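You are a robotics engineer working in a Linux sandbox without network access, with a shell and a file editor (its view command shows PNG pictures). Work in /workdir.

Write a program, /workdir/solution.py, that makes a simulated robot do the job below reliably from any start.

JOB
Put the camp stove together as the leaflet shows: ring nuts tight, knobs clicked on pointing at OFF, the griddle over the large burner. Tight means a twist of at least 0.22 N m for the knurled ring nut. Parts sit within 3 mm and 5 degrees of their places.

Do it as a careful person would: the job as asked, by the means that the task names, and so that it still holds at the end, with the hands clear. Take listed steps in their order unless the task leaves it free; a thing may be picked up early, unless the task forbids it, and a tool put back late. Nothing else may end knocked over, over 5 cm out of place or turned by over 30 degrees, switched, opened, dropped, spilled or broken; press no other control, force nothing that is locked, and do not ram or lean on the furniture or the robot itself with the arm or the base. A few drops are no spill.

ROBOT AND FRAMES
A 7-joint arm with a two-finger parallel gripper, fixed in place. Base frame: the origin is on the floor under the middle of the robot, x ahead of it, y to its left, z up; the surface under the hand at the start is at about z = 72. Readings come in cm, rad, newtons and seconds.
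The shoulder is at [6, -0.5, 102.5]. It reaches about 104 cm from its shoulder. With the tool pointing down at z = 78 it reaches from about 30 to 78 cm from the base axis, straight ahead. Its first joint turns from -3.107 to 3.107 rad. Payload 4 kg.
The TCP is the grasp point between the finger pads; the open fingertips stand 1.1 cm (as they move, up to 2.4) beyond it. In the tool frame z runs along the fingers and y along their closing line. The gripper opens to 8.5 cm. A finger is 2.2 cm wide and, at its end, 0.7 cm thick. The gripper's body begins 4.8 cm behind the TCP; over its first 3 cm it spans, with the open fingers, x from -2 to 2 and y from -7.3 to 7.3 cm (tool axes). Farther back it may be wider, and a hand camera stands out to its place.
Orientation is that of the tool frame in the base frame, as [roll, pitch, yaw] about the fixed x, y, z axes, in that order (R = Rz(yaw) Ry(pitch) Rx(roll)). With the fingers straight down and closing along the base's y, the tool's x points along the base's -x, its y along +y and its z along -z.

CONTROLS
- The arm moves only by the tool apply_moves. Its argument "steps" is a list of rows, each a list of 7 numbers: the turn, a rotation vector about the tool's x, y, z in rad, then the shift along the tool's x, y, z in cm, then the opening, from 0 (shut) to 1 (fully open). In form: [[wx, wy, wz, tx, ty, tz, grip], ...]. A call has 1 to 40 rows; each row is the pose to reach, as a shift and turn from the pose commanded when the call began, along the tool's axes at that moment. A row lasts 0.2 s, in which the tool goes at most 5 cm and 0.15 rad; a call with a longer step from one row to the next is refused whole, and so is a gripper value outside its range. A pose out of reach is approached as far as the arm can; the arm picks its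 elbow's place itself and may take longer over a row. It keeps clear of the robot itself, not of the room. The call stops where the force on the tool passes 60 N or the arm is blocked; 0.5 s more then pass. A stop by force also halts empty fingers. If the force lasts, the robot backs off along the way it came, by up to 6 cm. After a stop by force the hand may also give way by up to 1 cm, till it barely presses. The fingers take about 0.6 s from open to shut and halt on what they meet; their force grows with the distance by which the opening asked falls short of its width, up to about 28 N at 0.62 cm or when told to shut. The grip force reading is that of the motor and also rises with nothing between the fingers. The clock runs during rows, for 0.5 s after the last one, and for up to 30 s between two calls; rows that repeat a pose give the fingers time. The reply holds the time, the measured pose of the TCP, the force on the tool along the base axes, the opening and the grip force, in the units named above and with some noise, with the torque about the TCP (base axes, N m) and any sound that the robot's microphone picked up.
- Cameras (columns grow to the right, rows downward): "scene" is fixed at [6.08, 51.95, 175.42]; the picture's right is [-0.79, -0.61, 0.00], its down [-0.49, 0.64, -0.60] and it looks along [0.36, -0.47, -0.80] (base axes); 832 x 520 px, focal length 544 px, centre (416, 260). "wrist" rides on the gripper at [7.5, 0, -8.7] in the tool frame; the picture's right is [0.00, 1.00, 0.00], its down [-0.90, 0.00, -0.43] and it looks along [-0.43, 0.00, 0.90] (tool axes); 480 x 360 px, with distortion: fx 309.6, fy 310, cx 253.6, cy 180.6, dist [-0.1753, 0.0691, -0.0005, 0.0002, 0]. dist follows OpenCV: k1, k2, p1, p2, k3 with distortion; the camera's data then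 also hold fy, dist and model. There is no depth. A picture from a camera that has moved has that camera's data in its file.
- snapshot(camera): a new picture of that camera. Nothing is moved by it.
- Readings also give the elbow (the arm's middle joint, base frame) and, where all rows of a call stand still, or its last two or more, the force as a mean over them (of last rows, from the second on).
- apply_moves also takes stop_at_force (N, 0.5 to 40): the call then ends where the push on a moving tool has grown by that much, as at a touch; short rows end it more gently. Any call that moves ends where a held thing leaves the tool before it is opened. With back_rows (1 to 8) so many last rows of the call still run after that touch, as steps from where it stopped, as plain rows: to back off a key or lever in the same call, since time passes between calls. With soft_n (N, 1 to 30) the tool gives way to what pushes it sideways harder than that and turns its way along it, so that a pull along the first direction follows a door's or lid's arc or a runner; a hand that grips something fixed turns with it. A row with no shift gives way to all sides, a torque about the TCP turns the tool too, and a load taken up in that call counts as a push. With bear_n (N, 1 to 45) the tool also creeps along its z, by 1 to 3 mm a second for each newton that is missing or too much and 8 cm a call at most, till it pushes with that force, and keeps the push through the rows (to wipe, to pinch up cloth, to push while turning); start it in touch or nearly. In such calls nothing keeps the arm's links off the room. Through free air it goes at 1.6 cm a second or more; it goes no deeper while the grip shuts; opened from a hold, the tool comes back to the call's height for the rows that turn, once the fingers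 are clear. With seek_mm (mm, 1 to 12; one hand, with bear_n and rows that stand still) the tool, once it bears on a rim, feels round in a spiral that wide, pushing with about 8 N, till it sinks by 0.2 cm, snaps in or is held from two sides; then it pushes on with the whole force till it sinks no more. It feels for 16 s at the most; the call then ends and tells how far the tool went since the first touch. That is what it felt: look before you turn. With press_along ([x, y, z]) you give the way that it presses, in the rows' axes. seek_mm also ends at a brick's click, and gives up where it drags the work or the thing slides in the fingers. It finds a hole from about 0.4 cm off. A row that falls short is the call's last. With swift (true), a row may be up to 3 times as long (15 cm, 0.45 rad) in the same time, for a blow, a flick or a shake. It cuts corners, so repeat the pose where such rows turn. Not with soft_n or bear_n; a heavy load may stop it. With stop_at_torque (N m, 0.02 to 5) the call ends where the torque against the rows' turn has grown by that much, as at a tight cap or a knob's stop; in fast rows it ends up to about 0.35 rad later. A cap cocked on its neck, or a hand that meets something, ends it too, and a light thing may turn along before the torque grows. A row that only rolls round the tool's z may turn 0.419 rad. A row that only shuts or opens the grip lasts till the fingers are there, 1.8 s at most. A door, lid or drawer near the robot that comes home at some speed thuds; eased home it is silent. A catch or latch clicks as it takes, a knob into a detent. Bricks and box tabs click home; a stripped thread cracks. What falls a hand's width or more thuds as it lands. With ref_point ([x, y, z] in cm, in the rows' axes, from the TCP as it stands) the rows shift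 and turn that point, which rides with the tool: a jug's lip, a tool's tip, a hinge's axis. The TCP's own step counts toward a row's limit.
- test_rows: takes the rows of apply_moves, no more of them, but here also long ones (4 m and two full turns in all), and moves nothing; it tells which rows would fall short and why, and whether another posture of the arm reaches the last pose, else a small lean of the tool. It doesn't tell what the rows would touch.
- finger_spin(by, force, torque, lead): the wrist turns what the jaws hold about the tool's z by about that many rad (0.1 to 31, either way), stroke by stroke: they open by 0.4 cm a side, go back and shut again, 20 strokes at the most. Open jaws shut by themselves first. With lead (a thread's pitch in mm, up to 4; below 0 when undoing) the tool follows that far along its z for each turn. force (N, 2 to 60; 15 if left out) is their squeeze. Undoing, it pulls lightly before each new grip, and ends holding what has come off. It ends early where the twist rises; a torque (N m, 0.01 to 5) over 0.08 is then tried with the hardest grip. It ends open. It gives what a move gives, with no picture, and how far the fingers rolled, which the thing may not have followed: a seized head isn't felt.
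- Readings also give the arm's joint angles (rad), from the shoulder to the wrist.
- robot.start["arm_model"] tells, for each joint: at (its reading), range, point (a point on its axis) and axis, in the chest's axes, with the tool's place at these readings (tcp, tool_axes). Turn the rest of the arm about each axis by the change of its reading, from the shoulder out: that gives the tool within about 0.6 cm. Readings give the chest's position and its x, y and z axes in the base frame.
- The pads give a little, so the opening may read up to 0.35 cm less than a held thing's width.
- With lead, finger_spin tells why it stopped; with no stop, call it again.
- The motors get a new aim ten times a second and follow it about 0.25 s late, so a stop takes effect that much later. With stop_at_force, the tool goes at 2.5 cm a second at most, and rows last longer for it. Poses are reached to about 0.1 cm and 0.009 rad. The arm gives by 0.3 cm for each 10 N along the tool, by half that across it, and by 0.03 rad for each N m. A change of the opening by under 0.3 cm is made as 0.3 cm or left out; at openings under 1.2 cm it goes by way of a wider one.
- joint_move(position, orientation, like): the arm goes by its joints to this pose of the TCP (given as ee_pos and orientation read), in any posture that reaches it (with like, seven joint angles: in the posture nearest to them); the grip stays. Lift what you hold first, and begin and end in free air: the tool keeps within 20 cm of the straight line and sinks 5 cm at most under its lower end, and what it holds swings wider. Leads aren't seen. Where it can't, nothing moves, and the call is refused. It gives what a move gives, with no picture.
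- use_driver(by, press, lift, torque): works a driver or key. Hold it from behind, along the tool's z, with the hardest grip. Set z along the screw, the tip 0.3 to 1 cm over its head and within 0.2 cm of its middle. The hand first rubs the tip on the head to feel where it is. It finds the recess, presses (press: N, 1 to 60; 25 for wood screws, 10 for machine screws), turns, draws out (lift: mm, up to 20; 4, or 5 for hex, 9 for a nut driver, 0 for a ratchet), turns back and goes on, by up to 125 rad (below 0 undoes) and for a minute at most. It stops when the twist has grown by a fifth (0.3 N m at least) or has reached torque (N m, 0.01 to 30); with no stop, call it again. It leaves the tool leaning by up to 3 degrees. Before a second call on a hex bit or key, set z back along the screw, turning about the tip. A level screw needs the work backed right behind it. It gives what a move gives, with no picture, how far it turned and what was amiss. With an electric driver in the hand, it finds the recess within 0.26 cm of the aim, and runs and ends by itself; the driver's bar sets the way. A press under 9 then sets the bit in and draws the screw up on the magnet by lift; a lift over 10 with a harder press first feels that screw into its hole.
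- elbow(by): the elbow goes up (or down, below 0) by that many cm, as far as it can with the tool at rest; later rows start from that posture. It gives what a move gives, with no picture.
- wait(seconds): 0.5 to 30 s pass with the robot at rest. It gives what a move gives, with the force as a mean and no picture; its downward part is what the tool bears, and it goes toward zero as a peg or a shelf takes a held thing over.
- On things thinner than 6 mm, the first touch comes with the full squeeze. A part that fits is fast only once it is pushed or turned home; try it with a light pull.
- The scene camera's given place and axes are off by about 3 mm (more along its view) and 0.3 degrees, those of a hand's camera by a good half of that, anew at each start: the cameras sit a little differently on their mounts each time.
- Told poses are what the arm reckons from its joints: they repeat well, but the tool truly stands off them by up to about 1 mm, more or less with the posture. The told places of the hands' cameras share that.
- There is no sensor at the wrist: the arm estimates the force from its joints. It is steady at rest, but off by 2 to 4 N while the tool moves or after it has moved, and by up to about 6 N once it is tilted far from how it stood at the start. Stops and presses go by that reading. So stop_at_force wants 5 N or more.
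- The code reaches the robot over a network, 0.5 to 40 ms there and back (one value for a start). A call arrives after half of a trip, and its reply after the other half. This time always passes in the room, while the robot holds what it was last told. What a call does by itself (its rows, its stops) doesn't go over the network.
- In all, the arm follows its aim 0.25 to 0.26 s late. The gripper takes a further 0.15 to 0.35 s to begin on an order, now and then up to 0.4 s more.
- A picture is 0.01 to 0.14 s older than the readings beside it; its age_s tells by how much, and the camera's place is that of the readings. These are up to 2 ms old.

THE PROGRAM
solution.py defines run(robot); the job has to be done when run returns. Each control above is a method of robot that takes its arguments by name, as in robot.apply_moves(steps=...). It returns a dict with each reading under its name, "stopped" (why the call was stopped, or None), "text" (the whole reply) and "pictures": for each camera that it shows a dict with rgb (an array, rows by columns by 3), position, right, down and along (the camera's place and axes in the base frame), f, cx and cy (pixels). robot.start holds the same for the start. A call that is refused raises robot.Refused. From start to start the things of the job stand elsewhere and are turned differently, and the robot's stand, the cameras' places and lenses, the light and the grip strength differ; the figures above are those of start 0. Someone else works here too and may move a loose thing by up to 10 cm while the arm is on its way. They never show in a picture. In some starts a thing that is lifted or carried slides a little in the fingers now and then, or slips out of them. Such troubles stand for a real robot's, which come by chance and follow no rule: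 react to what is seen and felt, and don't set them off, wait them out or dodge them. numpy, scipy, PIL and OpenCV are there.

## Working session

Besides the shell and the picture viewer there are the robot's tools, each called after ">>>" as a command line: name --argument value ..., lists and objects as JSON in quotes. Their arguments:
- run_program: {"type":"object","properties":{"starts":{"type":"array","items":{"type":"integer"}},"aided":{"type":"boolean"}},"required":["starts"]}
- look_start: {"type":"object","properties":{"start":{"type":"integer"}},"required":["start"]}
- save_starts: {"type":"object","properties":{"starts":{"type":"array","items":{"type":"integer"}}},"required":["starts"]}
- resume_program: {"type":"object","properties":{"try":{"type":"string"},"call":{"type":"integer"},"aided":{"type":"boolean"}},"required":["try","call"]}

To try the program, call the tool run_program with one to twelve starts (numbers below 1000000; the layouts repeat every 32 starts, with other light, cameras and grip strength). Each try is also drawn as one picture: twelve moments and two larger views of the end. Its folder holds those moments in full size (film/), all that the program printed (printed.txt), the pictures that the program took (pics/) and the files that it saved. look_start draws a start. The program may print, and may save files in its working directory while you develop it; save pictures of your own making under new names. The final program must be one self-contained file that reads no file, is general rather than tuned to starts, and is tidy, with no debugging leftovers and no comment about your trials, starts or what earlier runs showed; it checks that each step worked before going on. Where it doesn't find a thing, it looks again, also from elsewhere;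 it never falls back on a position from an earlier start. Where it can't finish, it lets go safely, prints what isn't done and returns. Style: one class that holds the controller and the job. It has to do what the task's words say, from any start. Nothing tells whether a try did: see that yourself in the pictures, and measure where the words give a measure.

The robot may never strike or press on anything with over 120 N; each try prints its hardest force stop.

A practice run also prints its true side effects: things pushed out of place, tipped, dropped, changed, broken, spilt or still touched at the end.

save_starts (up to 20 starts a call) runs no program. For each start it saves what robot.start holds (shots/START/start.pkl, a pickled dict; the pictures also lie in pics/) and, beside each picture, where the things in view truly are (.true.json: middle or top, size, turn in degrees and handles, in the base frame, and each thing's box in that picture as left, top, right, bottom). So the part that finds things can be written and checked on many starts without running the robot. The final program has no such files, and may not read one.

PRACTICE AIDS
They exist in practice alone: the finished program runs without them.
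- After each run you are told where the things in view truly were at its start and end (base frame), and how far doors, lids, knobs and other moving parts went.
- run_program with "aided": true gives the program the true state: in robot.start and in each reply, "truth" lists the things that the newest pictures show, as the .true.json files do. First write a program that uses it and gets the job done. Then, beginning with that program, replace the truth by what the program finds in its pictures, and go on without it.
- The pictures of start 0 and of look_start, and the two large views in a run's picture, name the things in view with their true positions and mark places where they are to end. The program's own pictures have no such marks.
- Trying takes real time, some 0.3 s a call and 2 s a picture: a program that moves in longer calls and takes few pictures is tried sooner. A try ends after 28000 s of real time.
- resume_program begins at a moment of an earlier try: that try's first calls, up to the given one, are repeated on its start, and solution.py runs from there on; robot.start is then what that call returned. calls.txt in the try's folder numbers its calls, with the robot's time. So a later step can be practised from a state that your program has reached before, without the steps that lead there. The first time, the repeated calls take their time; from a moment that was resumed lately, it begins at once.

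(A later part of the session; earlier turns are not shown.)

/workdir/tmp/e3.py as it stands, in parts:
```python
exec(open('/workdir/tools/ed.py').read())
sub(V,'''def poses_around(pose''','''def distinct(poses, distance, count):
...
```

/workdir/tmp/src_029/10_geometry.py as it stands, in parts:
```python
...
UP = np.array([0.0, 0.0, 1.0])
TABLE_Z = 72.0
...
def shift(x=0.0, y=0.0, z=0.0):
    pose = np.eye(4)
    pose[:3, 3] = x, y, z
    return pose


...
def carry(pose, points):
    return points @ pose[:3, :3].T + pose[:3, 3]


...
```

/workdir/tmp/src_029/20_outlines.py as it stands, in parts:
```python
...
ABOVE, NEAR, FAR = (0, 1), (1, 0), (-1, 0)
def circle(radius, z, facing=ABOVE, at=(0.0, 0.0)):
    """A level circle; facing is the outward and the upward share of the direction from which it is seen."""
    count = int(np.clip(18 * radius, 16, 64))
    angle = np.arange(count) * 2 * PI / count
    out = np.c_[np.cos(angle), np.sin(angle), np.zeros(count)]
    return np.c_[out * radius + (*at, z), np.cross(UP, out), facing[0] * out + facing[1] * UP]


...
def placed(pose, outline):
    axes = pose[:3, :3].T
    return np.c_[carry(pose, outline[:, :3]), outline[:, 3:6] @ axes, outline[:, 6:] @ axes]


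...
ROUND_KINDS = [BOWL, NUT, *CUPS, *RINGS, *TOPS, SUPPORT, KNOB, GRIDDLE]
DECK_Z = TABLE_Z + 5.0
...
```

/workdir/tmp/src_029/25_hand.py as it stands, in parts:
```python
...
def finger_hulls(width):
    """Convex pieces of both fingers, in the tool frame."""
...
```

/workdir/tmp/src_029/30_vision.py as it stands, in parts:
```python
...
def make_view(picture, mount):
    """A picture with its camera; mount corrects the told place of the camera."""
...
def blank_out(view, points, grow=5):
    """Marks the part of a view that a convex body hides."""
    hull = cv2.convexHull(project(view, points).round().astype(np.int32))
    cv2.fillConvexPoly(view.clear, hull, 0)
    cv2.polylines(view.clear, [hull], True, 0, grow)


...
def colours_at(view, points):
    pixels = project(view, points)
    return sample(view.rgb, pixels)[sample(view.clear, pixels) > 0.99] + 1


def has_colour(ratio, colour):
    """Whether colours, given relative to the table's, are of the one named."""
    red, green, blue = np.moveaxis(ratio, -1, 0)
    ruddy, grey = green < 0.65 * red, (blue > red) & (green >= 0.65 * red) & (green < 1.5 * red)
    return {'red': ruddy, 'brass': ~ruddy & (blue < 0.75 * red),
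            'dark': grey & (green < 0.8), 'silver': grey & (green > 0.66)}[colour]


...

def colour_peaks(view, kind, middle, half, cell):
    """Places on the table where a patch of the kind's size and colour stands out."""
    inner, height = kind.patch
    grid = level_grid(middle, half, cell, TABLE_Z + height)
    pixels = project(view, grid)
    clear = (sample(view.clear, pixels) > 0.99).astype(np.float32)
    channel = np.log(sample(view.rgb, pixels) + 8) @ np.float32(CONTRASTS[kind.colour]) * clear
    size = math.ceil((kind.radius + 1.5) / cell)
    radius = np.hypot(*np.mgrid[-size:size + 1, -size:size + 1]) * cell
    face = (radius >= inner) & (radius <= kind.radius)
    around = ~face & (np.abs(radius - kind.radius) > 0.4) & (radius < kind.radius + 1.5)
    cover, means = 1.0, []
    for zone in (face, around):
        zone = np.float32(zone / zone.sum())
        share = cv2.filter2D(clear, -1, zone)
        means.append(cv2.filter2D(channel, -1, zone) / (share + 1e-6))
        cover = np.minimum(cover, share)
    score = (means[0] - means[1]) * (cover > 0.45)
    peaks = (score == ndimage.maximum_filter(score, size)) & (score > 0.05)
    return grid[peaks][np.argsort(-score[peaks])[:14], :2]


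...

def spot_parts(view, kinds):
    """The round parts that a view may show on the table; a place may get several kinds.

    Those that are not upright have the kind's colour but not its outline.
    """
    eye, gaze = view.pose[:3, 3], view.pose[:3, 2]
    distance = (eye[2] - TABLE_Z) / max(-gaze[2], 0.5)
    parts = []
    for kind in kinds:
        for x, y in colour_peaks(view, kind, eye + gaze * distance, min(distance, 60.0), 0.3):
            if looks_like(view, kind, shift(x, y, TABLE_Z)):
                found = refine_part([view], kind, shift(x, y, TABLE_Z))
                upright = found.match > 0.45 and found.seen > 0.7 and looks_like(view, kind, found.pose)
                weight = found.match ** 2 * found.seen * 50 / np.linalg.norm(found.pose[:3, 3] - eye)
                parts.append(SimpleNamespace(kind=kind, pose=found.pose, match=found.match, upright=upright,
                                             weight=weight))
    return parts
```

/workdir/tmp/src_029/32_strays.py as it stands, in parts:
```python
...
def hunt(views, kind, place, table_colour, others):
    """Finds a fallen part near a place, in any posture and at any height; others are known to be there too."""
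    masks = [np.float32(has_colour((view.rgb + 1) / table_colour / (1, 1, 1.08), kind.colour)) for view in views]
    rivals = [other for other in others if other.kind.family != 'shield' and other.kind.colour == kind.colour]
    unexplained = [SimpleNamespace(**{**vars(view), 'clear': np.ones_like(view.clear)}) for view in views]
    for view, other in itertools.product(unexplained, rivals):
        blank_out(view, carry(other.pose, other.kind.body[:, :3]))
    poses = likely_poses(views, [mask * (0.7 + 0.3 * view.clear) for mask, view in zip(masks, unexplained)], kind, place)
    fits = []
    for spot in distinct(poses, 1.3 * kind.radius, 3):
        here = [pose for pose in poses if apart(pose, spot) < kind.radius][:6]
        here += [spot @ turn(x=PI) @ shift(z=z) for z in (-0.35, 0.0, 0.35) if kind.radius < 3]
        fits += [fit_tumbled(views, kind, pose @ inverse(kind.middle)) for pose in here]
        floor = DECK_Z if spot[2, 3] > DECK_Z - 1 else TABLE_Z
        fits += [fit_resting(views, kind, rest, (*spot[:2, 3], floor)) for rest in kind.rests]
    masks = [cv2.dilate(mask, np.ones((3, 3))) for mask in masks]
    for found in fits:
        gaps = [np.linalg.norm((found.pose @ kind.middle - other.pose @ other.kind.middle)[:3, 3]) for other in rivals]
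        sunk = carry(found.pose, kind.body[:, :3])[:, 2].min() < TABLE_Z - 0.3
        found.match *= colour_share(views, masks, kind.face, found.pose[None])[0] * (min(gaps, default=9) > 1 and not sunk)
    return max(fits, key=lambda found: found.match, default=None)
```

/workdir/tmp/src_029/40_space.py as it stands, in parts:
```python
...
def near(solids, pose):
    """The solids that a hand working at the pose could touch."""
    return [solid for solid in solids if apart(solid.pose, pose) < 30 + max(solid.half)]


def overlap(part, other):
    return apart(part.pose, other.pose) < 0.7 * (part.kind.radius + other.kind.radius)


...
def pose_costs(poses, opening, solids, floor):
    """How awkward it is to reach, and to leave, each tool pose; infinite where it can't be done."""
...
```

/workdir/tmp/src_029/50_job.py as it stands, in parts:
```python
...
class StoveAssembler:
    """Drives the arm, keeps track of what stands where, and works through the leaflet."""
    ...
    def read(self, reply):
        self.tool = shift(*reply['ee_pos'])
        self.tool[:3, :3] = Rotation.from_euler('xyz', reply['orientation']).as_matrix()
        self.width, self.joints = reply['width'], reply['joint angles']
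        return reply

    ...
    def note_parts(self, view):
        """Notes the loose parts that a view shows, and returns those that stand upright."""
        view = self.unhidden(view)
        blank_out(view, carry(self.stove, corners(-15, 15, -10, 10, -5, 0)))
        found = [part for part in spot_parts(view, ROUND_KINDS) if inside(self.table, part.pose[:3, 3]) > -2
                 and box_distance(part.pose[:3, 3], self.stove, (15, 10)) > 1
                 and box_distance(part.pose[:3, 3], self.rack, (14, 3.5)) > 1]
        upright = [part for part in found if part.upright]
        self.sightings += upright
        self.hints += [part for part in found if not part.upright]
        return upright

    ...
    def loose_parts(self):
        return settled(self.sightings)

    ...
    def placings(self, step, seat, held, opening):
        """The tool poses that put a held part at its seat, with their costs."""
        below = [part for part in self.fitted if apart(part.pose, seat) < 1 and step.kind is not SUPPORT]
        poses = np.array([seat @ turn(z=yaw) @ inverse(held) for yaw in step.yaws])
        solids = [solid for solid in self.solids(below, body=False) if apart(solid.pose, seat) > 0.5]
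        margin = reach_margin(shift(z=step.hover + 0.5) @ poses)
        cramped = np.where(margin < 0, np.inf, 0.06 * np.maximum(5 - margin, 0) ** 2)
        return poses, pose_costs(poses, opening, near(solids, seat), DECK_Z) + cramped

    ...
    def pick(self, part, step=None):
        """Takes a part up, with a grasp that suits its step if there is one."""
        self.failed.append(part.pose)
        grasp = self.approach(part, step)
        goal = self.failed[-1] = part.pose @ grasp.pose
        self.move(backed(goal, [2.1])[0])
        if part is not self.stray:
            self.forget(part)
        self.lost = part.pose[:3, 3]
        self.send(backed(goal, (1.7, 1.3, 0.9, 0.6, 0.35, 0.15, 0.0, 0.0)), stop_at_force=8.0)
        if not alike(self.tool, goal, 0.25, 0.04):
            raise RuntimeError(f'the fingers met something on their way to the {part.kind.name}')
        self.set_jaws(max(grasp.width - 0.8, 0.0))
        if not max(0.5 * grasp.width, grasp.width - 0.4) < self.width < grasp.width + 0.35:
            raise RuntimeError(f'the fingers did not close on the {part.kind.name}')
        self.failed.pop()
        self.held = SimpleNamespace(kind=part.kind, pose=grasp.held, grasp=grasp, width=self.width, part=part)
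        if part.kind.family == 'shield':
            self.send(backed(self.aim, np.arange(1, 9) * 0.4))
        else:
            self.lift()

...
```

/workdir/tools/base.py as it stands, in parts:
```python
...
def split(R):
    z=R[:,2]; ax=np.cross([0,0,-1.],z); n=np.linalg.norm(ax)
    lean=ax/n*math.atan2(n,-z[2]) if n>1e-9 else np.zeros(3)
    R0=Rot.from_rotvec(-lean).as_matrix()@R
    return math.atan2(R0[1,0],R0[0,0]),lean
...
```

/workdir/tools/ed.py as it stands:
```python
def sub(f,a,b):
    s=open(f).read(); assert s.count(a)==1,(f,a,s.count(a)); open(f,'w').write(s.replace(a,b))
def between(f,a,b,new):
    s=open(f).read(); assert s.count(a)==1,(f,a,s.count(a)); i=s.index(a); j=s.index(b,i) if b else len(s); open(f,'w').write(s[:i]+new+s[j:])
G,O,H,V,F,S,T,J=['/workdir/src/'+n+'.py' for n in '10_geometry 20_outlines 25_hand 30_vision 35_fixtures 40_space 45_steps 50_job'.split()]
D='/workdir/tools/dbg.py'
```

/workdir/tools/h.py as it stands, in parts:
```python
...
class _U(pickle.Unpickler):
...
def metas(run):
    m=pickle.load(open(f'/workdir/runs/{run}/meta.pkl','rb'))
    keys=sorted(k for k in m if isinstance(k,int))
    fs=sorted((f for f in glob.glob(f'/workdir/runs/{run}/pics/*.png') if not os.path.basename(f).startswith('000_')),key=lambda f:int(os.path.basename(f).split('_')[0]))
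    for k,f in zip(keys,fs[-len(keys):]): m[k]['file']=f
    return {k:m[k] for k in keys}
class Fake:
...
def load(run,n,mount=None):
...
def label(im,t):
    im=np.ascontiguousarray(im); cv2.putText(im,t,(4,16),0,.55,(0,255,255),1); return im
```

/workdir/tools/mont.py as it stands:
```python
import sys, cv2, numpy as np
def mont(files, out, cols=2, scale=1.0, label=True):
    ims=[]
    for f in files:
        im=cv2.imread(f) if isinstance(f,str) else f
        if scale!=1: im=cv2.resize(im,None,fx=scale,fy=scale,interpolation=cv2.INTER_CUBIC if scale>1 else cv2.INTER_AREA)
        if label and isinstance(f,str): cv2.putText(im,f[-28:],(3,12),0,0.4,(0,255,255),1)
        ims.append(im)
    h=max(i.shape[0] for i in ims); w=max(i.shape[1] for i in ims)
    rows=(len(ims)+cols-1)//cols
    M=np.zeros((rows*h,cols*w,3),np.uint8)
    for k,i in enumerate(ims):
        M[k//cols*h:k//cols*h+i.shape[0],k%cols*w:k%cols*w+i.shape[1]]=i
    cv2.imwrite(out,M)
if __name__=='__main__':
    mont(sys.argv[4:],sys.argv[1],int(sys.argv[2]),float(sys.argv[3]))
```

```bash
cd /workdir && cat src/10_geometry.py; sed -n 1,30p src/20_outlines.py; sed -n 8,18p runs/029_start153/log.txt | cut -c1-250;  grep -n "STEP 1 " -A10 runs/029_start154/log.txt | cut -c1-250; grep -h "picked w" runs/02[39]*/log.txt | awk '{print $(NF-0)}' >/dev/null; for f in runs/02[039]*/log.txt; do awk '/STEP/{s=$0} /plan r/{p=$0} /picked w/{if (s ~ /bowl/) print substr(p,16,50), substr($0,16,100)}' $f; done | sort -k1,2 | tail -50
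```

```text
"""Assembles the camp stove in the order of its leaflet.

Lengths are in cm and angles in rad. Poses are 4 x 4 matrices; a part's origin is the middle of its
underside. The stove's origin is the middle of its deck, x toward the small burner, y to the back.
"""
import contextlib
import itertools
import math
from types import SimpleNamespace

import cv2
import numpy as np
from scipy import ndimage
from scipy.spatial.transform import Rotation

PI = math.pi
UP = np.array([0.0, 0.0, 1.0])
TABLE_Z = 72.0


# ------------------------------------------------------------------ poses

def shift(x=0.0, y=0.0, z=0.0):
    pose = np.eye(4)
    pose[:3, 3] = x, y, z
    return pose


def turn(x=0.0, y=0.0, z=0.0):
    pose = np.eye(4)
    pose[:3, :3] = cv2.Rodrigues(np.array([x, y, z], float))[0]
    return pose


def nudge(step):
    return shift(*step[:3]) @ turn(*step[3:])


def nudges(steps):
    poses = np.tile(np.eye(4), (len(steps), 1, 1))
    poses[:, :3, :3], poses[:, :3, 3] = Rotation.from_rotvec(steps[:, 3:]).as_matrix(), steps[:, :3]
    return poses


def standing(x, y, z, yaw=0.0):
    return shift(x, y, z) @ turn(z=yaw)


def inverse(pose):
    return np.linalg.inv(pose)


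def carry(pose, points):
    return points @ pose[:3, :3].T + pose[:3, 3]


def wrap(angle, period=2 * PI):
    return (angle + period / 2) % period - period / 2


def yaw_of(pose):
    return math.atan2(pose[1, 0] - pose[0, 1], pose[0, 0] + pose[1, 1])


def tilt_of(pose):
    return np.arccos(np.clip(pose[..., 2, 2], -1, 1))


def rotvec_of(pose):
    return Rotation.from_matrix(pose[:3, :3]).as_rotvec()


def apart(a, b):
    """Distance of two poses as seen from above."""
    return float(np.hypot(*(a[:2, 3] - b[:2, 3])))


def alike(a, b, distance, angle):
    change = inverse(a) @ b
    return np.linalg.norm(change[:3, 3]) < distance and np.linalg.norm(rotvec_of(change)) < angle


def corners(x0, x1, y0, y1, z0, z1):
    return np.array([(x, y, z) for x in (x0, x1) for y in (y0, y1) for z in (z0, z1)], float)


# ------------------------------------------------------------------ outlines
# An outline has one row for each edge point: its place, the edge's direction, and a direction
# that must face the camera for the point to be seen.

ABOVE, NEAR, FAR = (0, 1), (1, 0), (-1, 0)


def circle(radius, z, facing=ABOVE, at=(0.0, 0.0)):
    """A level circle; facing is the outward and the upward share of the direction from which it is seen."""
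    count = int(np.clip(18 * radius, 16, 64))
    angle = np.arange(count) * 2 * PI / count
    out = np.c_[np.cos(angle), np.sin(angle), np.zeros(count)]
    return np.c_[out * radius + (*at, z), np.cross(UP, out), facing[0] * out + facing[1] * UP]


def turned_outline(profile):
    """The edges of a turned body, seen from any side; its profile runs outward, up and back in."""
    return np.vstack([circle(radius, z, (z1 - z0, r0 - r1)) for (r0, z0), (r1, z1) in zip(profile, profile[1:])
                      for radius, z in ((r0, z0), (r1, z1)) if radius > 0])


def line(start, end, facing=UP, spacing=0.5):
    start, end = np.array(start, float), np.array(end, float)
    length = np.linalg.norm(end - start)
    count = max(2, round(length / spacing))
    share = (np.arange(count)[:, None] + 1) / (count + 1)
    return np.c_[start + share * (end - start), np.tile([*(end - start) / length, *facing], (count, 1))]


def polygon(points, spacing=0.5):
[  40   61.1] survey cpu 29 stove [34.25 42.01 77.  ] -42.1 mount [ 0.08  0.03 -0.08] [ 0.1 -0.4  0.1] rack [48.27 58.67] -29 leaflet [81.28 33.78] -41
[  40   61.1]     15 [('ring nut', 51.9, 31.1), ('large flame ring', 50.6, 19.0), ('knob', 67.5, 12.5), ('small burner cup', 48.5, 9.2), ('drip bowl', 71.9, 31.3), ('drip bowl', 62.0, 40.8), ('small burner top', 74.0, 18.4), ('small flame ring', 64.4
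[  40   61.1] STEP 0 drip bowl
[  40   61.1]   plan r69 az28 roll0.96 lean[-22.  -0.] room 3.71 cpu 1.3
[  42   88.2]   confirm m0.93 s0.93 [-0.13 -0.04  0.  ] [0. 0. 0.] 
[  42   88.2]   plan r70 az28 roll0.68 lean[-22.   0.] room 2.65 cpu 1.4
[  44   91.8]   confirm m0.84 s1.00 [ 0.09 -0.05  0.  ] [0. 0. 0.] 
[  44   91.8]   plan r70 az28 roll0.68 lean[-22.   0.] room 2.68 cpu 1.4
[  46   95.7]   confirm m0.81 s0.83 [ 0.06 -0.05  0.  ] [0. 0. 0.] 
[  51  101.8]   picked w 0.38 [0.82, 0.82] vs plan [ 0.09 -0.03  0.11] [0.4 0.1 0.1] free [-0.02  0.02  0.03] [0.1 0.1 0. ]
[  51  101.8] MISHAP in put_on : the drip bowl cannot be put on as it is held | []
21:[  61  120.2] STEP 1 drip bowl
22-[  61  120.2]   plan r70 az8 roll0.52 lean[-22.   0.] room 4.75 cpu 0.8
23-[  63  125.5]   confirm m0.71 s0.97 [ 0.02 -0.03  0.  ] [0. 0. 0.] 
24-[  63  125.5]   plan r70 az8 roll0.52 lean[-22.   0.] room 4.75 cpu 0.7
25-[  65  128.3]   confirm m0.76 s0.84 [-0.01 -0.02  0.  ] [0. 0. 0.] 
26-[  70  134.6]   picked w 0.42 [0.78, 0.79] vs plan [ 0.   -0.04  0.13] [-0.2  0.5  0.1] free [-0. -0.  0.] [-0.   0.2 -0.1]
27-[  70  134.6] MISHAP in put_on : the drip bowl cannot be put on as it is held | []
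28-[  70  134.6]    last None F [-0.5, 2.3, -2.3] T [-0.42, -0.12, 0.06] w 0.42 miss [ 0.08 -0.08  0.06] [ 0.1 -0.   0.1] q [0.447, 1.147, 0.426, 0.956, -0.049, 0.937, 0.389]
29-[  71  136.3]   rest r70 az11 roll0.45 lean[-22.  -1.] part tilt 0 cpu 0.2
30-[  74  142.5]   press 6.0 gap -0.11 xy [0.04 0.12] no stop [0.2, 1.7, -1.7]
31-[  84  161.2]   stray hunt drip bowl m0.73 t0 [77.37 10.12 72.7 ] 
 plan r36 az-14 roll1.09 lean[11. 23.] room 1.85 c  picked w 0.34 [0.88] vs plan [-0.11 -0.07 -0.24] [-0.5 -1.4 -0.2] free [0. 0. 0.] [ 0.  0. -0.]
 plan r52 az6 roll0.94 lean[22.  0.] room 5.00 cpu  picked w 0.43 [0.96, 0.96] vs plan [ 0.01  0.02 -0.01] [-0.2 -0.1 -0. ] free [-0.05  0.   -0.04] [-
 plan r54 az-12 roll-0.05 lean[22.  0.] room 1.94   picked w 0.23 [0.84, 0.84] vs plan [ 0.06 -0.01 -0.  ] [-0.1  0.6 -1.1] free [-0.    0.01 -0.01] [0
 plan r54 az-20 roll0.48 lean[22. -0.] room 2.75 c  picked w 0.34 [0.93, 0.93] vs plan [-0.07 -0.03 -0.05] [-0.2  0.2 -0.1] free [ 0.   -0.01  0.01] [-
 plan r56 az-20 roll2.32 lean[-22.   0.] room 3.59  picked w 0.44 [0.88, 0.88] vs plan [ 0.1  -0.08  0.01] [ 0.   0.  -1.1] free [-0.02 -0.    0.02] [-
 plan r56 az-21 roll2.32 lean[-22.   0.] room 3.59  picked w 0.44 [0.82, 0.82] vs plan [ 0.03 -0.12 -0.  ] [ 0.   0.2 -2.2] free [ 0.02 -0.   -0.01] [-
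 plan r56 az-24 roll0.29 lean[-22.  -0.] room 4.03  picked w 0.4 [0.83, 0.83] vs plan [-0.01  0.11  0.  ] [-0.2 -0.  -1.1] free [0.01 0.01 0.02] [ 0.1 
 plan r57 az-19 roll1.78 lean[-22.   0.] room 1.63  picked w 0.44 [0.86, 0.86] vs plan [ 0.09 -0.07 -0.  ] [-0.3  0.5 -0. ] free [ 0.   -0.01 -0.  ] [-
 plan r58 az-25 roll2.26 lean[-22.  -0.] room 3.37  picked w 0.4 [0.74, 0.75] vs plan [-0.06 -0.06 -0.01] [ 0.2  0.7 -1.1] free [ 0.05 -0.01 -0.04] [-0
 plan r58 az-30 roll0.00 lean[22.  0.] room 2.17 c  picked w 0.44 [0.87, 0.86] vs plan [ 0.02 -0.01 -0.  ] [ 0.1  0.5 -1.1] free [-0. -0.  0.] [-0.   0
 plan r58 az-6 roll1.67 lean[-22.  -0.] room 1.41   picked w 0.4 [0.84, 0.84] vs plan [-0.06  0.03 -0.04] [-0.5  0.6 -0.1] free [ 0.02 -0.01 -0.02] [-0
 plan r58 az33 roll1.52 lean[-22.  -0.] room 2.59   picked w 0.27 [0.83, 0.84] vs plan [-0.03 -0.14 -0.01] [ 0.3  0.7 -2.2] free [ 0.06  0.   -0.05] [-
 plan r59 az-24 roll0.55 lean[-22.  -0.] room 3.31  picked w 0.31 [0.8, 0.8] vs plan [-0.07  0.05 -0.01] [ 0.2 -0.3 -1.1] free [-0.01 -0.03 -0.03] [-0.
 plan r60 az-10 roll0.70 lean[-22.   0.] room 1.82  picked w 0.32 [0.85, 0.86] vs plan [-0.02 -0.02  0.01] [-0.2  0.3  0. ] free [-0.    0.05  0.05] [0
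 plan r62 az41 roll1.52 lean[-22.   0.] room 1.77   picked w 0.43 [0.86, 0.86] vs plan [ 0.01  0.1  -0.01] [-0.9  0.4  1. ] free [ 0. -0. -0.] [-0.2  0
 plan r63 az-17 roll0.44 lean[22. -0.] room 2.42 c  picked w 0.32 [0.6, 0.62] vs plan [0.05 0.08 0.01] [ 0.9  1.4 -2.1] free [-0.   -0.02  0.01] [ 0.5 
 plan r63 az-32 roll0.55 lean[22.  0.] room 4.87 c  picked w 0.27 [0.86, 0.88] vs plan [-0.08 -0.03  0.01] [0.4 0.  1.1] free [ 0.02 -0.05  0.06] [-0.3
 plan r63 az24 roll0.75 lean[-22.   0.] room 3.96   picked w 0.4 [0.82, 0.82] vs plan [-0.04 -0.06  0.  ] [ 0.3  0.3 -1. ] free [-0.01  0.01  0.02] [ 0
 plan r63 az25 roll-0.05 lean[22. -0.] room 4.32 c  picked w 0.2 [0.89, 0.9] vs plan [-0.11 -0.09  0.01] [0.1 0.1 2.1] free [ 0.   -0.01  0.02] [-0.3  
 plan r63 az29 roll1.45 lean[-22.   0.] room 2.02   picked w 0.42 [0.82, 0.82] vs plan [ 0.1  -0.01 -0.01] [ 0.1  0.5 -0. ] free [ 0.02  0.   -0.02] [ 
 plan r64 az17 roll-0.04 lean[22.  0.] room 3.33 c  picked w 0.36 [0.86, 0.89] vs plan [ 0.08 -0.09 -0.01] [-0.3  0.3 -1.1] free [-0.04  0.05 -0.06] [0
 plan r64 az17 roll0.89 lean[-22.   0.] room 4.11   picked w 0.24 [0.77, 0.77] vs plan [-0.05 -0.11 -0.01] [ 0.6  0.2 -2.1] free [ 0.02 -0.03 -0.03] [-
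 plan r64 az27 roll1.75 lean[-22.  -0.] room 2.58   picked w 0.22 [0.85, 0.86] vs plan [ 0.02 -0.    0.  ] [-0.1  0.1 -0. ] free [-0.02 -0.    0.02] [-
 plan r65 az-40 roll0.18 lean[22.  0.] room 5.00 c  picked w 0.23 [0.87, 0.9] vs plan [0.04 0.07 0.01] [ 0.9  0.8 -1. ] free [-0.01 -0.06  0.06] [-0.2 
 plan r65 az-40 roll0.18 lean[22.  0.] room 5.00 c  picked w 0.23 [0.89, 0.91] vs plan [ 0.03 -0.04  0.01] [ 0.8  0.7 -1. ] free [-0.01 -0.04  0.04] [-
 plan r65 az36 roll1.46 lean[-22.   0.] room 1.67   picked w 0.29 [0.84, 0.84] vs plan [ 0.11  0.01 -0.01] [-0.3  0.5 -0. ] free [ 0.02  0.   -0.02] [-
 plan r66 az6 roll0.67 lean[-22.  -0.] room 3.63 c  picked w 0.4 [0.84, 0.84] vs plan [-0.09  0.06 -0.01] [0.5 0.3 0. ] free [ 0.01 -0.04 -0.04] [-0.1 
 plan r67 az-28 roll0.10 lean[22.  0.] room 4.50 c  picked w 0.45 [0.9, 0.91] vs plan [0.03 0.06 0.01] [ 0.   0.1 -0. ] free [ 0.   -0.03  0.03] [-0.2 
 plan r67 az-38 roll0.00 lean[22.  0.] room 5.00 c  picked w 0.32 [0.88, 0.89] vs plan [ 0.03 -0.11 -0.01] [-0.2  0.7 -1.1] free [ 0.01  0.04 -0.04] [0
 plan r67 az-46 roll0.15 lean[22. -0.] room 5.00 c  picked w 0.32 [0.46, 0.54] vs plan [ 0.09 -0.33 -0.01] [ 0.7  1.5 -4.3] free [-0.05 -0.02 -0.01] [ 
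 plan r67 az13 roll0.82 lean[-22.   0.] room 5.00   picked w 0.22 [0.71, 0.71] vs plan [-0.02  0.09 -0.  ] [-0.5  0.3  1.1] free [ 0.01 -0.01 -0.01] [-
 plan r68 az11 roll0.86 lean[-22.  -0.] room 2.99   picked w 0.46 [0.51, 0.52] vs plan [0.02 0.08 0.  ] [-0.9 -0.4  1. ] free [ 0.02 -0.03 -0.04] [-0.2
 plan r68 az21 roll-0.10 lean[22.  0.] room 3.30 c  picked w 0.38 [0.86, 0.88] vs plan [ 0.11  0.01 -0.01] [-0.5  0.5 -2.1] free [-0.06  0.07 -0.08] [0
 plan r68 az5 roll0.44 lean[-22.  -0.] room 5.00 c  picked w 0.4 [0.85, 0.86] vs plan [ 0.02  0.08 -0.  ] [ 0.8 -0.4  0.2] free [0.   0.01 0.01] [ 0.1 
 plan r69 az-19 roll1.51 lean[-22.  -0.] room 1.71  picked w 0.36 [0.8, 0.8] vs plan [0.08 0.02 0.01] [-1.  -0.1  1.1] free [-0.03  0.03  0.04] [0.1 0.
 plan r69 az-43 roll0.75 lean[-22.   0.] room 2.15  picked w 0.19 [0.81, 0.8] vs plan [-0.03 -0.08  0.  ] [ 0.1  0.1 -0. ] free [-0. -0.  0.] [ 0.   0.
 plan r69 az29 roll0.67 lean[-22.   0.] room 1.93   picked w 0.35 [0.81, 0.82] vs plan [ 0.11 -0.04  0.  ] [0.1 0.6 1.1] free [-0.02  0.02  0.03] [0.1 
 plan r70 az-16 roll0.55 lean[-22.   0.] room 1.96  picked w 0.43 [0.84, 0.84] vs plan [ 0.08  0.09 -0.01] [0.  0.7 2.1] free [-0.   -0.01 -0.01] [-0.1
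 plan r70 az14 roll0.80 lean[-22.  -0.] room 2.74   picked w 0.31 [0.81, 0.81] vs plan [ 0.06 -0.05  0.  ] [-0.1  0.4  0. ] free [-0. -0.  0.] [-0.   0
 plan r70 az28 roll0.68 lean[-22.   0.] room 2.68   picked w 0.38 [0.82, 0.82] vs plan [ 0.09 -0.03  0.11] [0.4 0.1 0.1] free [-0.02  0.02  0.03] [0.1 
 plan r70 az8 roll0.52 lean[-22.   0.] room 4.75 c  picked w 0.42 [0.78, 0.79] vs plan [ 0.   -0.04  0.13] [-0.2  0.5  0.1] free [-0. -0.  0.] [-0.   0
 plan r71 az-17 roll0.68 lean[-22.   0.] room 1.68  picked w 0.39 [0.8, 0.81] vs plan [ 0.05 -0.03  0.  ] [0.1 0.7 1.1] free [-0.    0.    0.01] [ 0.1 
 plan r71 az20 roll0.83 lean[-22.   0.] room 4.53   picked w 0.36 [0.8, 0.8] vs plan [-0.09 -0.07 -0.01] [ 0.4  0.1 -1.1] free [ 0.03 -0.04 -0.05] [-0.
 plan r71 az25 roll0.47 lean[-22.   0.] room 2.49   picked w 0.4 [0.84, 0.86] vs plan [-0.09 -0.01  0.01] [ 0. -0. -1.] free [-0.03  0.06  0.07] [0.2 0
 plan r73 az18 roll0.48 lean[-22.  -0.] room 5.00   picked w 0.37 [0.78, 0.79] vs plan [-0.03 -0.04 -0.01] [ 0.9  0.1 -1. ] free [ 0.01 -0.02 -0.02] [-
 plan r74 az16 roll0.50 lean[-22.   0.] room 5.00   picked w 0.35 [0.87, 0.87] vs plan [ 0.08 -0.    0.  ] [-0.2  0.3  1.1] free [-0.01  0.03  0.03] [0
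 plan r75 az18 roll0.87 lean[-22.   0.] room 5.00   picked w 0.43 [0.79, 0.79] vs plan [ 0.03 -0.03  0.  ] [0.2 0.2 0. ] free [-0.01  0.01  0.01] [0.1 
 plan r80 az52 roll-0.05 lean[-21. -18.] room 0.78  picked w 0.41 [0.79, 0.79] vs plan [-0.05 -0.12 -0.02] [ 0.1 -0.3 -1. ] free [-0.02  0.02  0.03] [ 
 plan r82 az13 roll0.11 lean[-21. -18.] room 1.25   picked w 0.36 [0.93, 0.93] vs plan [-0.02 -0.13 -0.01] [-0.3  0.3 -0.2] free [-0.01  0.02  0.03] [0
 plan r83 az6 roll0.26 lean[ 19. -31.] room 0.42 c  picked w 0.27 [0.41, 0.44] vs plan [-0.26 -0.14 -0.17] [-1.3 -2.   3.7] free [-0.03 -0.04  0.1 ] [0
```

>>> save_starts --starts '[2000,2001,2002,2003,2004,2005,2006,2007,2008,2009,2010,2011,2012,2013,2014,2015,2016,2017,2018,2019]'

```text
shots/2000: start.pkl, pics/000_scene.true.json, pics/000_wrist.true.json
shots/2001: start.pkl, pics/000_scene.true.json, pics/000_wrist.true.json
shots/2002: start.pkl, pics/000_scene.true.json, pics/000_wrist.true.json
shots/2003: start.pkl, pics/000_scene.true.json, pics/000_wrist.true.json
shots/2004: start.pkl, pics/000_scene.true.json, pics/000_wrist.true.json
shots/2005: start.pkl, pics/000_scene.true.json, pics/000_wrist.true.json
shots/2006: start.pkl, pics/000_scene.true.json, pics/000_wrist.true.json
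shots/2007: start.pkl, pics/000_scene.true.json, pics/000_wrist.true.json
shots/2008: start.pkl, pics/000_scene.true.json, pics/000_wrist.true.json
shots/2009: start.pkl, pics/000_scene.true.json, pics/000_wrist.true.json
shots/2010: start.pkl, pics/000_scene.true.json, pics/000_wrist.true.json
shots/2011: start.pkl, pics/000_scene.true.json, pics/000_wrist.true.json
shots/2012: start.pkl, pics/000_scene.true.json, pics/000_wrist.true.json
shots/2013: start.pkl, pics/000_scene.true.json, pics/000_wrist.true.json
shots/2014: start.pkl, pics/000_scene.true.json, pics/000_wrist.true.json
shots/2015: start.pkl, pics/000_scene.true.json, pics/000_wrist.true.json
shots/2016: start.pkl, pics/000_scene.true.json, pics/000_wrist.true.json
shots/2017: start.pkl, pics/000_scene.true.json, pics/000_wrist.true.json
shots/2018: start.pkl, pics/000_scene.true.json, pics/000_wrist.true.json
shots/2019: start.pkl, pics/000_scene.true.json, pics/000_wrist.true.json
```

>>> save_starts --starts '[2020,2021,2022,2023,2024,2025,2026,2027,2028,2029,2030,2031,2032,2033,2034,2035,2036,2037,2038,2039]'

```text
shots/2020: start.pkl, pics/000_scene.true.json, pics/000_wrist.true.json
shots/2021: start.pkl, pics/000_scene.true.json, pics/000_wrist.true.json
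shots/2022: start.pkl, pics/000_scene.true.json, pics/000_wrist.true.json
shots/2023: start.pkl, pics/000_scene.true.json, pics/000_wrist.true.json
shots/2024: start.pkl, pics/000_scene.true.json, pics/000_wrist.true.json
shots/2025: start.pkl, pics/000_scene.true.json, pics/000_wrist.true.json
shots/2026: start.pkl, pics/000_scene.true.json, pics/000_wrist.true.json
shots/2027: start.pkl, pics/000_scene.true.json, pics/000_wrist.true.json
shots/2028: start.pkl, pics/000_scene.true.json, pics/000_wrist.true.json
shots/2029: start.pkl, pics/000_scene.true.json, pics/000_wrist.true.json
shots/2030: start.pkl, pics/000_scene.true.json, pics/000_wrist.true.json
shots/2031: start.pkl, pics/000_scene.true.json, pics/000_wrist.true.json
shots/2032: start.pkl, pics/000_scene.true.json, pics/000_wrist.true.json
shots/2033: start.pkl, pics/000_scene.true.json, pics/000_wrist.true.json
shots/2034: start.pkl, pics/000_scene.true.json, pics/000_wrist.true.json
shots/2035: start.pkl, pics/000_scene.true.json, pics/000_wrist.true.json
shots/2036: start.pkl, pics/000_scene.true.json, pics/000_wrist.true.json
shots/2037: start.pkl, pics/000_scene.true.json, pics/000_wrist.true.json
shots/2038: start.pkl, pics/000_scene.true.json, pics/000_wrist.true.json
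shots/2039: start.pkl, pics/000_scene.true.json, pics/000_wrist.true.json
```

>>> save_starts --starts '[2040,2041,2042,2043,2044,2045,2046,2047,2048,2049,2050,2051,2052,2053,2054,2055,2056,2057,2058,2059]'

```text
shots/2040: start.pkl, pics/000_scene.true.json, pics/000_wrist.true.json
shots/2041: start.pkl, pics/000_scene.true.json, pics/000_wrist.true.json
shots/2042: start.pkl, pics/000_scene.true.json, pics/000_wrist.true.json
shots/2043: start.pkl, pics/000_scene.true.json, pics/000_wrist.true.json
shots/2044: start.pkl, pics/000_scene.true.json, pics/000_wrist.true.json
shots/2045: start.pkl, pics/000_scene.true.json, pics/000_wrist.true.json
shots/2046: start.pkl, pics/000_scene.true.json, pics/000_wrist.true.json
shots/2047: start.pkl, pics/000_scene.true.json, pics/000_wrist.true.json
shots/2048: start.pkl, pics/000_scene.true.json, pics/000_wrist.true.json
shots/2049: start.pkl, pics/000_scene.true.json, pics/000_wrist.true.json
shots/2050: start.pkl, pics/000_scene.true.json, pics/000_wrist.true.json
shots/2051: start.pkl, pics/000_scene.true.json, pics/000_wrist.true.json
shots/2052: start.pkl, pics/000_scene.true.json, pics/000_wrist.true.json
shots/2053: start.pkl, pics/000_scene.true.json, pics/000_wrist.true.json
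shots/2054: start.pkl, pics/000_scene.true.json, pics/000_wrist.true.json
shots/2055: start.pkl, pics/000_scene.true.json, pics/000_wrist.true.json
shots/2056: start.pkl, pics/000_scene.true.json, pics/000_wrist.true.json
shots/2057: start.pkl, pics/000_scene.true.json, pics/000_wrist.true.json
shots/2058: start.pkl, pics/000_scene.true.json, pics/000_wrist.true.json
shots/2059: start.pkl, pics/000_scene.true.json, pics/000_wrist.true.json
```

```bash
cd /workdir && cat > tools/t28.py <<'E'
exec(open('/workdir/tools/h.py').read())
R=[]
for d in sorted(glob.glob('/workdir/shots/*'),key=lambda d:int(d.split('/')[-1])):
    s=pickle.load(open(d+'/start.pkl','rb')); pic=s['pictures']['wrist']; v=make_view(pic,np.eye(4))
    tool=shift(*s['ee_pos']); tool[:3,:3]=Rotation.from_euler('xyz',s['orientation']).as_matrix()
    for h in finger_hulls(8.5): blank_out(v,carry(tool,h))
    T=json.load(open(d+'/pics/000_scene.true.json'))['things']
    P=np.vstack([circle(6.5,72,at=t['centre'][:2])[:,:3] for t in T if any(k in t['name'] for k in('bowl','cup','ring','top','support','knob'))])
    c=colours_at(v,P)
    if len(c)<30: continue
    c=np.median(c[c.sum(1)>=np.median(c.sum(1))],axis=0)
    rgb=np.float32(pic['rgb']).mean(2); noise=np.median(np.abs(rgb-cv2.GaussianBlur(rgb,(0,0),1)))
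    R.append((int(d.split('/')[-1]),*c,c[0]/c[2],c[1]/np.sqrt(c[0]*c[2]),noise,pic['rgb']))
A=np.array([r[:-1] for r in R]); print(len(A))
for k,n in ((2,'G'),(4,'r/b'),(5,'g/rb'),(6,'noise')):
    o=np.argsort(A[:,k]); print(n,[(int(A[i,0]),round(A[i,k],2)) for i in [*o[:4],o[len(o)//2],*o[-4:]]])
sel=[np.argsort(A[:,k])[i] for k in (2,4,6) for i in (0,1,-2,-1)]
mont([label(R[i][-1][...,::-1].copy(),str(R[i][0])) for i in sel],'/workdir/tmp/a.png',4,0.75)
E
python3 tools/t28.py
```

```text
92
G [(2047, np.float64(129.77)), (19, np.float64(132.15)), (2030, np.float64(133.29)), (26, np.float64(135.77)), (25, np.float64(157.31)), (2021, np.float64(198.93)), (2059, np.float64(200.92)), (29, np.float64(218.45)), (2041, np.float64(237.02))]
r/b [(2035, np.float64(1.06)), (2052, np.float64(1.07)), (27, np.float64(1.11)), (20, np.float64(1.12)), (2000, np.float64(1.25)), (0, np.float64(1.4)), (2028, np.float64(1.41)), (2050, np.float64(1.41)), (2, np.float64(1.53))]
g/rb [(2, np.float64(1.02)), (2008, np.float64(1.02)), (2000, np.float64(1.03)), (2032, np.float64(1.03)), (2028, np.float64(1.05)), (2022, np.float64(1.07)), (25, np.float64(1.08)), (2029, np.float64(1.08)), (2038, np.float64(1.09))]
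noise [(20, np.float64(0.43)), (2004, np.float64(0.44)), (2011, np.float64(0.5)), (2036, np.float64(0.52)), (2034, np.float64(0.91)), (2002, np.float64(1.57)), (2045, np.float64(1.6)), (2000, np.float64(1.63)), (2020, np.float64(1.65))]
```

View /workdir/tmp/a.png

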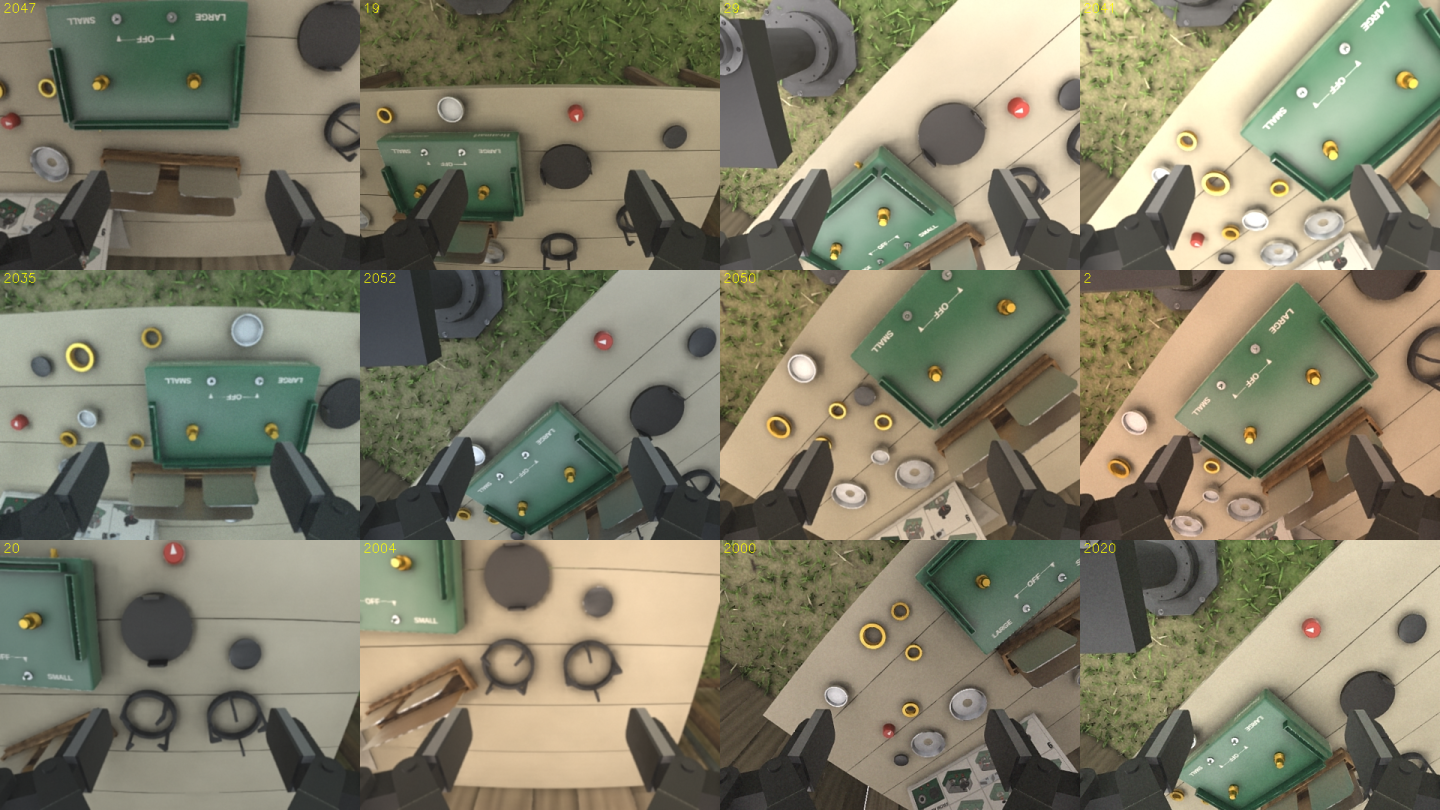

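```bash
cd /workdir && cat > /tmp/e.py <<'E'
exec(open('/workdir/tools/ed.py').read())
ST='/workdir/src/32_strays.py'
between(V,'def has_colour(','def colour_peaks(','''def has_colour(rgb, table, colour):
    """Whether colours, judged against the table's, are of the one named; silver may glare white."""
    red, green, blue = np.moveaxis(rgb / table, -1, 0)
    ruddy, grey = green < 0.65 * red, (blue > red) & (green >= 0.65 * red) & (green < 1.5 * red)
    return {'red': ruddy, 'brass': ~ruddy & (blue < 0.75 * red), 'dark': grey & (green < 0.8),
            'silver': grey & (green > 0.66) | (rgb.min(-1) > max(235, 1.1 * table.min()))}[colour]


def looks_like(view, kind, pose, table_colour):
    """Whether a part at the pose has its kind's colour, and plain table round it."""
    face = colours_at(view, carry(pose, kind.face))
    rim = placed(pose, circle(kind.radius + 1.5, 0.0, FAR))
    behind = ((view.pose[:3, 3] - rim[:, :3]) * rim[:, 6:]).sum(1) > 0
    around = colours_at(view, rim[:, :3] + behind[:, None] * UP * kind.patch[1])
    if min(len(face), len(around)) < 6:
        return False
    pale = around[around.sum(1) >= np.median(around.sum(1))]
    table = np.median(pale, axis=0)
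    plain = np.mean(np.abs(np.log(pale / table)).max(1) < 0.12) >= 0.6
    warmth = np.log(table / table_colour) @ (1, 0, -1)
    return bool(plain and warmth > -0.15 and has_colour(np.median(face, axis=0), table, kind.colour))


''')
sub(V,'def spot_parts(view, kinds):','def spot_parts(view, table_colour):')
sub(V,'''    for kind in kinds:
        for x, y in colour_peaks''','''    for kind in ROUND_KINDS:
        for x, y in colour_peaks''')
sub(V,'if looks_like(view, kind, shift(x, y, TABLE_Z)):','if looks_like(view, kind, shift(x, y, TABLE_Z), table_colour):')
sub(V,'looks_like(view, kind, found.pose)','looks_like(view, kind, found.pose, table_colour)')
sub(J,'spot_parts(view, ROUND_KINDS)','spot_parts(view, self.table_colour)')
sub(ST,'has_colour((view.rgb + 1) / table_colour / (1, 1, 1.08), kind.colour)','has_colour(view.rgb + 1, table_colour * (1, 1, 1.08), kind.colour)')
sub(J,"max(0.5 * grasp.width, grasp.width - 0.4) < self.width","max(0.08, grasp.width - 0.4) < self.width")
sub(J,"pose_costs(poses, opening, near(solids, seat), DECK_Z) + cramped","pose_costs(poses, opening, near(solids, seat), DECK_Z - 0.25) + cramped")
E
python3 /tmp/e.py; grep -h "did not close" -A1 runs/0[12]*/log.txt | grep -o "did not close on the [a-z ]*\| w [-0-9.]*" | paste - - | sort | uniq -c; cat tools/t20.py | head -30
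cat > tools/t29.py <<'E'
# survey sightings of recorded runs against the truth
exec(open('/workdir/tools/h.py').read())
def survey_of(run,gain=None):
    M=metas(run); ns=[n for n in M if M[n]['where']=='survey/sweep']
    st=_U(_io.BytesIO(pickle.load(open(f'/workdir/runs/{run}/meta.pkl','rb'))['step0'][1])).load()
    j=StoveAssembler(Fake()); vars(j).update(st); j.sightings=[]; j.hints=[]
    V=[load(run,n,j.mount) for n in ns]
    return j,V
if __name__=='__main__':
  for run in sys.argv[1:]:
    j,V=survey_of(run); s=int(run.split('start')[1])
    for v in V: j.note_parts(v)
    L=j.loose_parts(); print(run,len(L),'table',j.table_colour.round())
    print('   ',[(p.kind.name[:9]+p.kind.name[-3:],sum(overlap(p,o) and o.kind is p.kind for o in j.sightings),round(max(o.match for o in j.sightings if overlap(p,o)),2)) for p in sorted(L,key=lambda p:p.kind.name)])
E
python3 tools/t29.py 029_start156 029_start147
```

```text
      1  w 0.0	did not close on the drip bowl 
      2  w 0.0	did not close on the long wind shield 
      1  w 0.0	did not close on the short wind shield
      6  w 0.0	did not close on the short wind shield 
      1  w 0.15	
      1  w 0.15	did not close on the drip bowl 
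      1 did not close on the drip bowl 	 w 0.16
      1 did not close on the drip bowl 	 w 0.17
      1 did not close on the knob	did not close on the short wind shield 
      1 did not close on the knob 	 w 2.09
      1 did not close on the knob 	 w 3.32
      1 did not close on the knob 	 w 3.43
      1 did not close on the knob 	 w 3.49
      1 did not close on the short wind shield	did not close on the short wind shield 
      5 did not close on the short wind shield 	 w 0.0
exec(open('/workdir/tools/h.py').read())
def true_rack(s):
    T=truth(s); sh=[np.array(t['centre']) for t in T if t['name']=='short wind shield']; lo=[np.array(t['centre']) for t in T if t['name']=='long wind shield']
    if len(sh)<2 or not lo: return None
    m=(sh[0]+sh[1])/2; d=sh[1]-sh[0]; yaw=math.atan2(d[1],d[0]); p=standing(*((m+lo[0])/2)[:2],72,yaw)
    return p if carry(inverse(p),lo[0])[1]>0 else p@turn(z=PI)
def surveys():
    for f in sorted(glob.glob('/workdir/runs/02[0-9]*/meta.pkl')+glob.glob('/workdir/runs/018*/meta.pkl')):
        run=f.split('/')[-2]
        if run.startswith('021'): continue
        M=metas(run); ns=[n for n in M if 'sweep' in M[n]['where'] and M[n]['where'].startswith('survey')]
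        if not ns: continue
        yield run,int(run.split('start')[1]),ns
if __name__=='__main__':
  out={}
  for run,s,ns in surveys():
    M=metas(run); V=[load(run,n) for n in ns]
    j=load(run,min(n for n in M if M[n]['state'] and n>45)).job
    mosaic=make_mosaic(V); table,green,col=find_table(mosaic,j.stove)
    depth=inside(table,mosaic.grid); free=box_distance(mosaic.grid,j.stove,(15,10))>1.5
    guess=find_patch(mosaic,np.clip(green-mosaic.green,-0.05,0.4)*(free&(depth>1)),(14,4)); T=true_rack(s)
    out[run]=(guess,T,[v.n for v in facing_views(V,guess,4)],j.stove,j.mount)
    if T is None: print(run,'no truth'); continue
    g=inverse(T)@guess; r=inverse(T)@j.rack
    print(run,'guess',g[:2,3],round(math.degrees(wrap(yaw_of(g),PI))),'fit',r[:2,3],round(math.degrees(yaw_of(r)),1))
  pickle.dump(out,open('/workdir/tmp/racks.pkl','wb'))
029_start156 15 table [143. 152. 145.]
    [('drip bowlowl', np.int64(3), 0.85), ('drip bowlowl', np.int64(2), 0.82), ('griddledle', np.int64(4), 0.74), ('knobnob', np.int64(5), 0.91), ('knobnob', np.int64(4), 0.86), ('large burcup', np.int64(1), 0.78), ('large burtop', np.int64(4), 0.88), ('large flaing', np.int64(4), 0.92), ('pan suppoort', np.int64(3), 0.75), ('pan suppoort', np.int64(3), 0.71), ('ring nutnut', np.int64(3), 0.86), ('ring nutnut', np.int64(1), 0.87), ('small burcup', np.int64(3), 0.85), ('small burtop', np.int64(3), 0.91), ('small flaing', np.int64(3), 0.9)]
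029_start147 15 table [191. 172. 144.]
    [('drip bowlowl', np.int64(4), 0.85), ('drip bowlowl', np.int64(3), 0.89), ('griddledle', np.int64(3), 0.77), ('knobnob', np.int64(5), 0.91), ('knobnob', np.int64(4), 0.9), ('large burcup', np.int64(3), 0.81), ('large burtop', np.int64(3), 0.94), ('large flaing', np.int64(6), 0.95), ('pan suppoort', np.int64(3), 0.84), ('pan suppoort', np.int64(3), 0.76), ('ring nutnut', np.int64(4), 0.88), ('ring nutnut', np.int64(3), 0.85), ('small burcup', np.int64(3), 0.9), ('small burtop', np.int64(5), 0.95), ('small flaing', np.int64(3), 0.89)]
```

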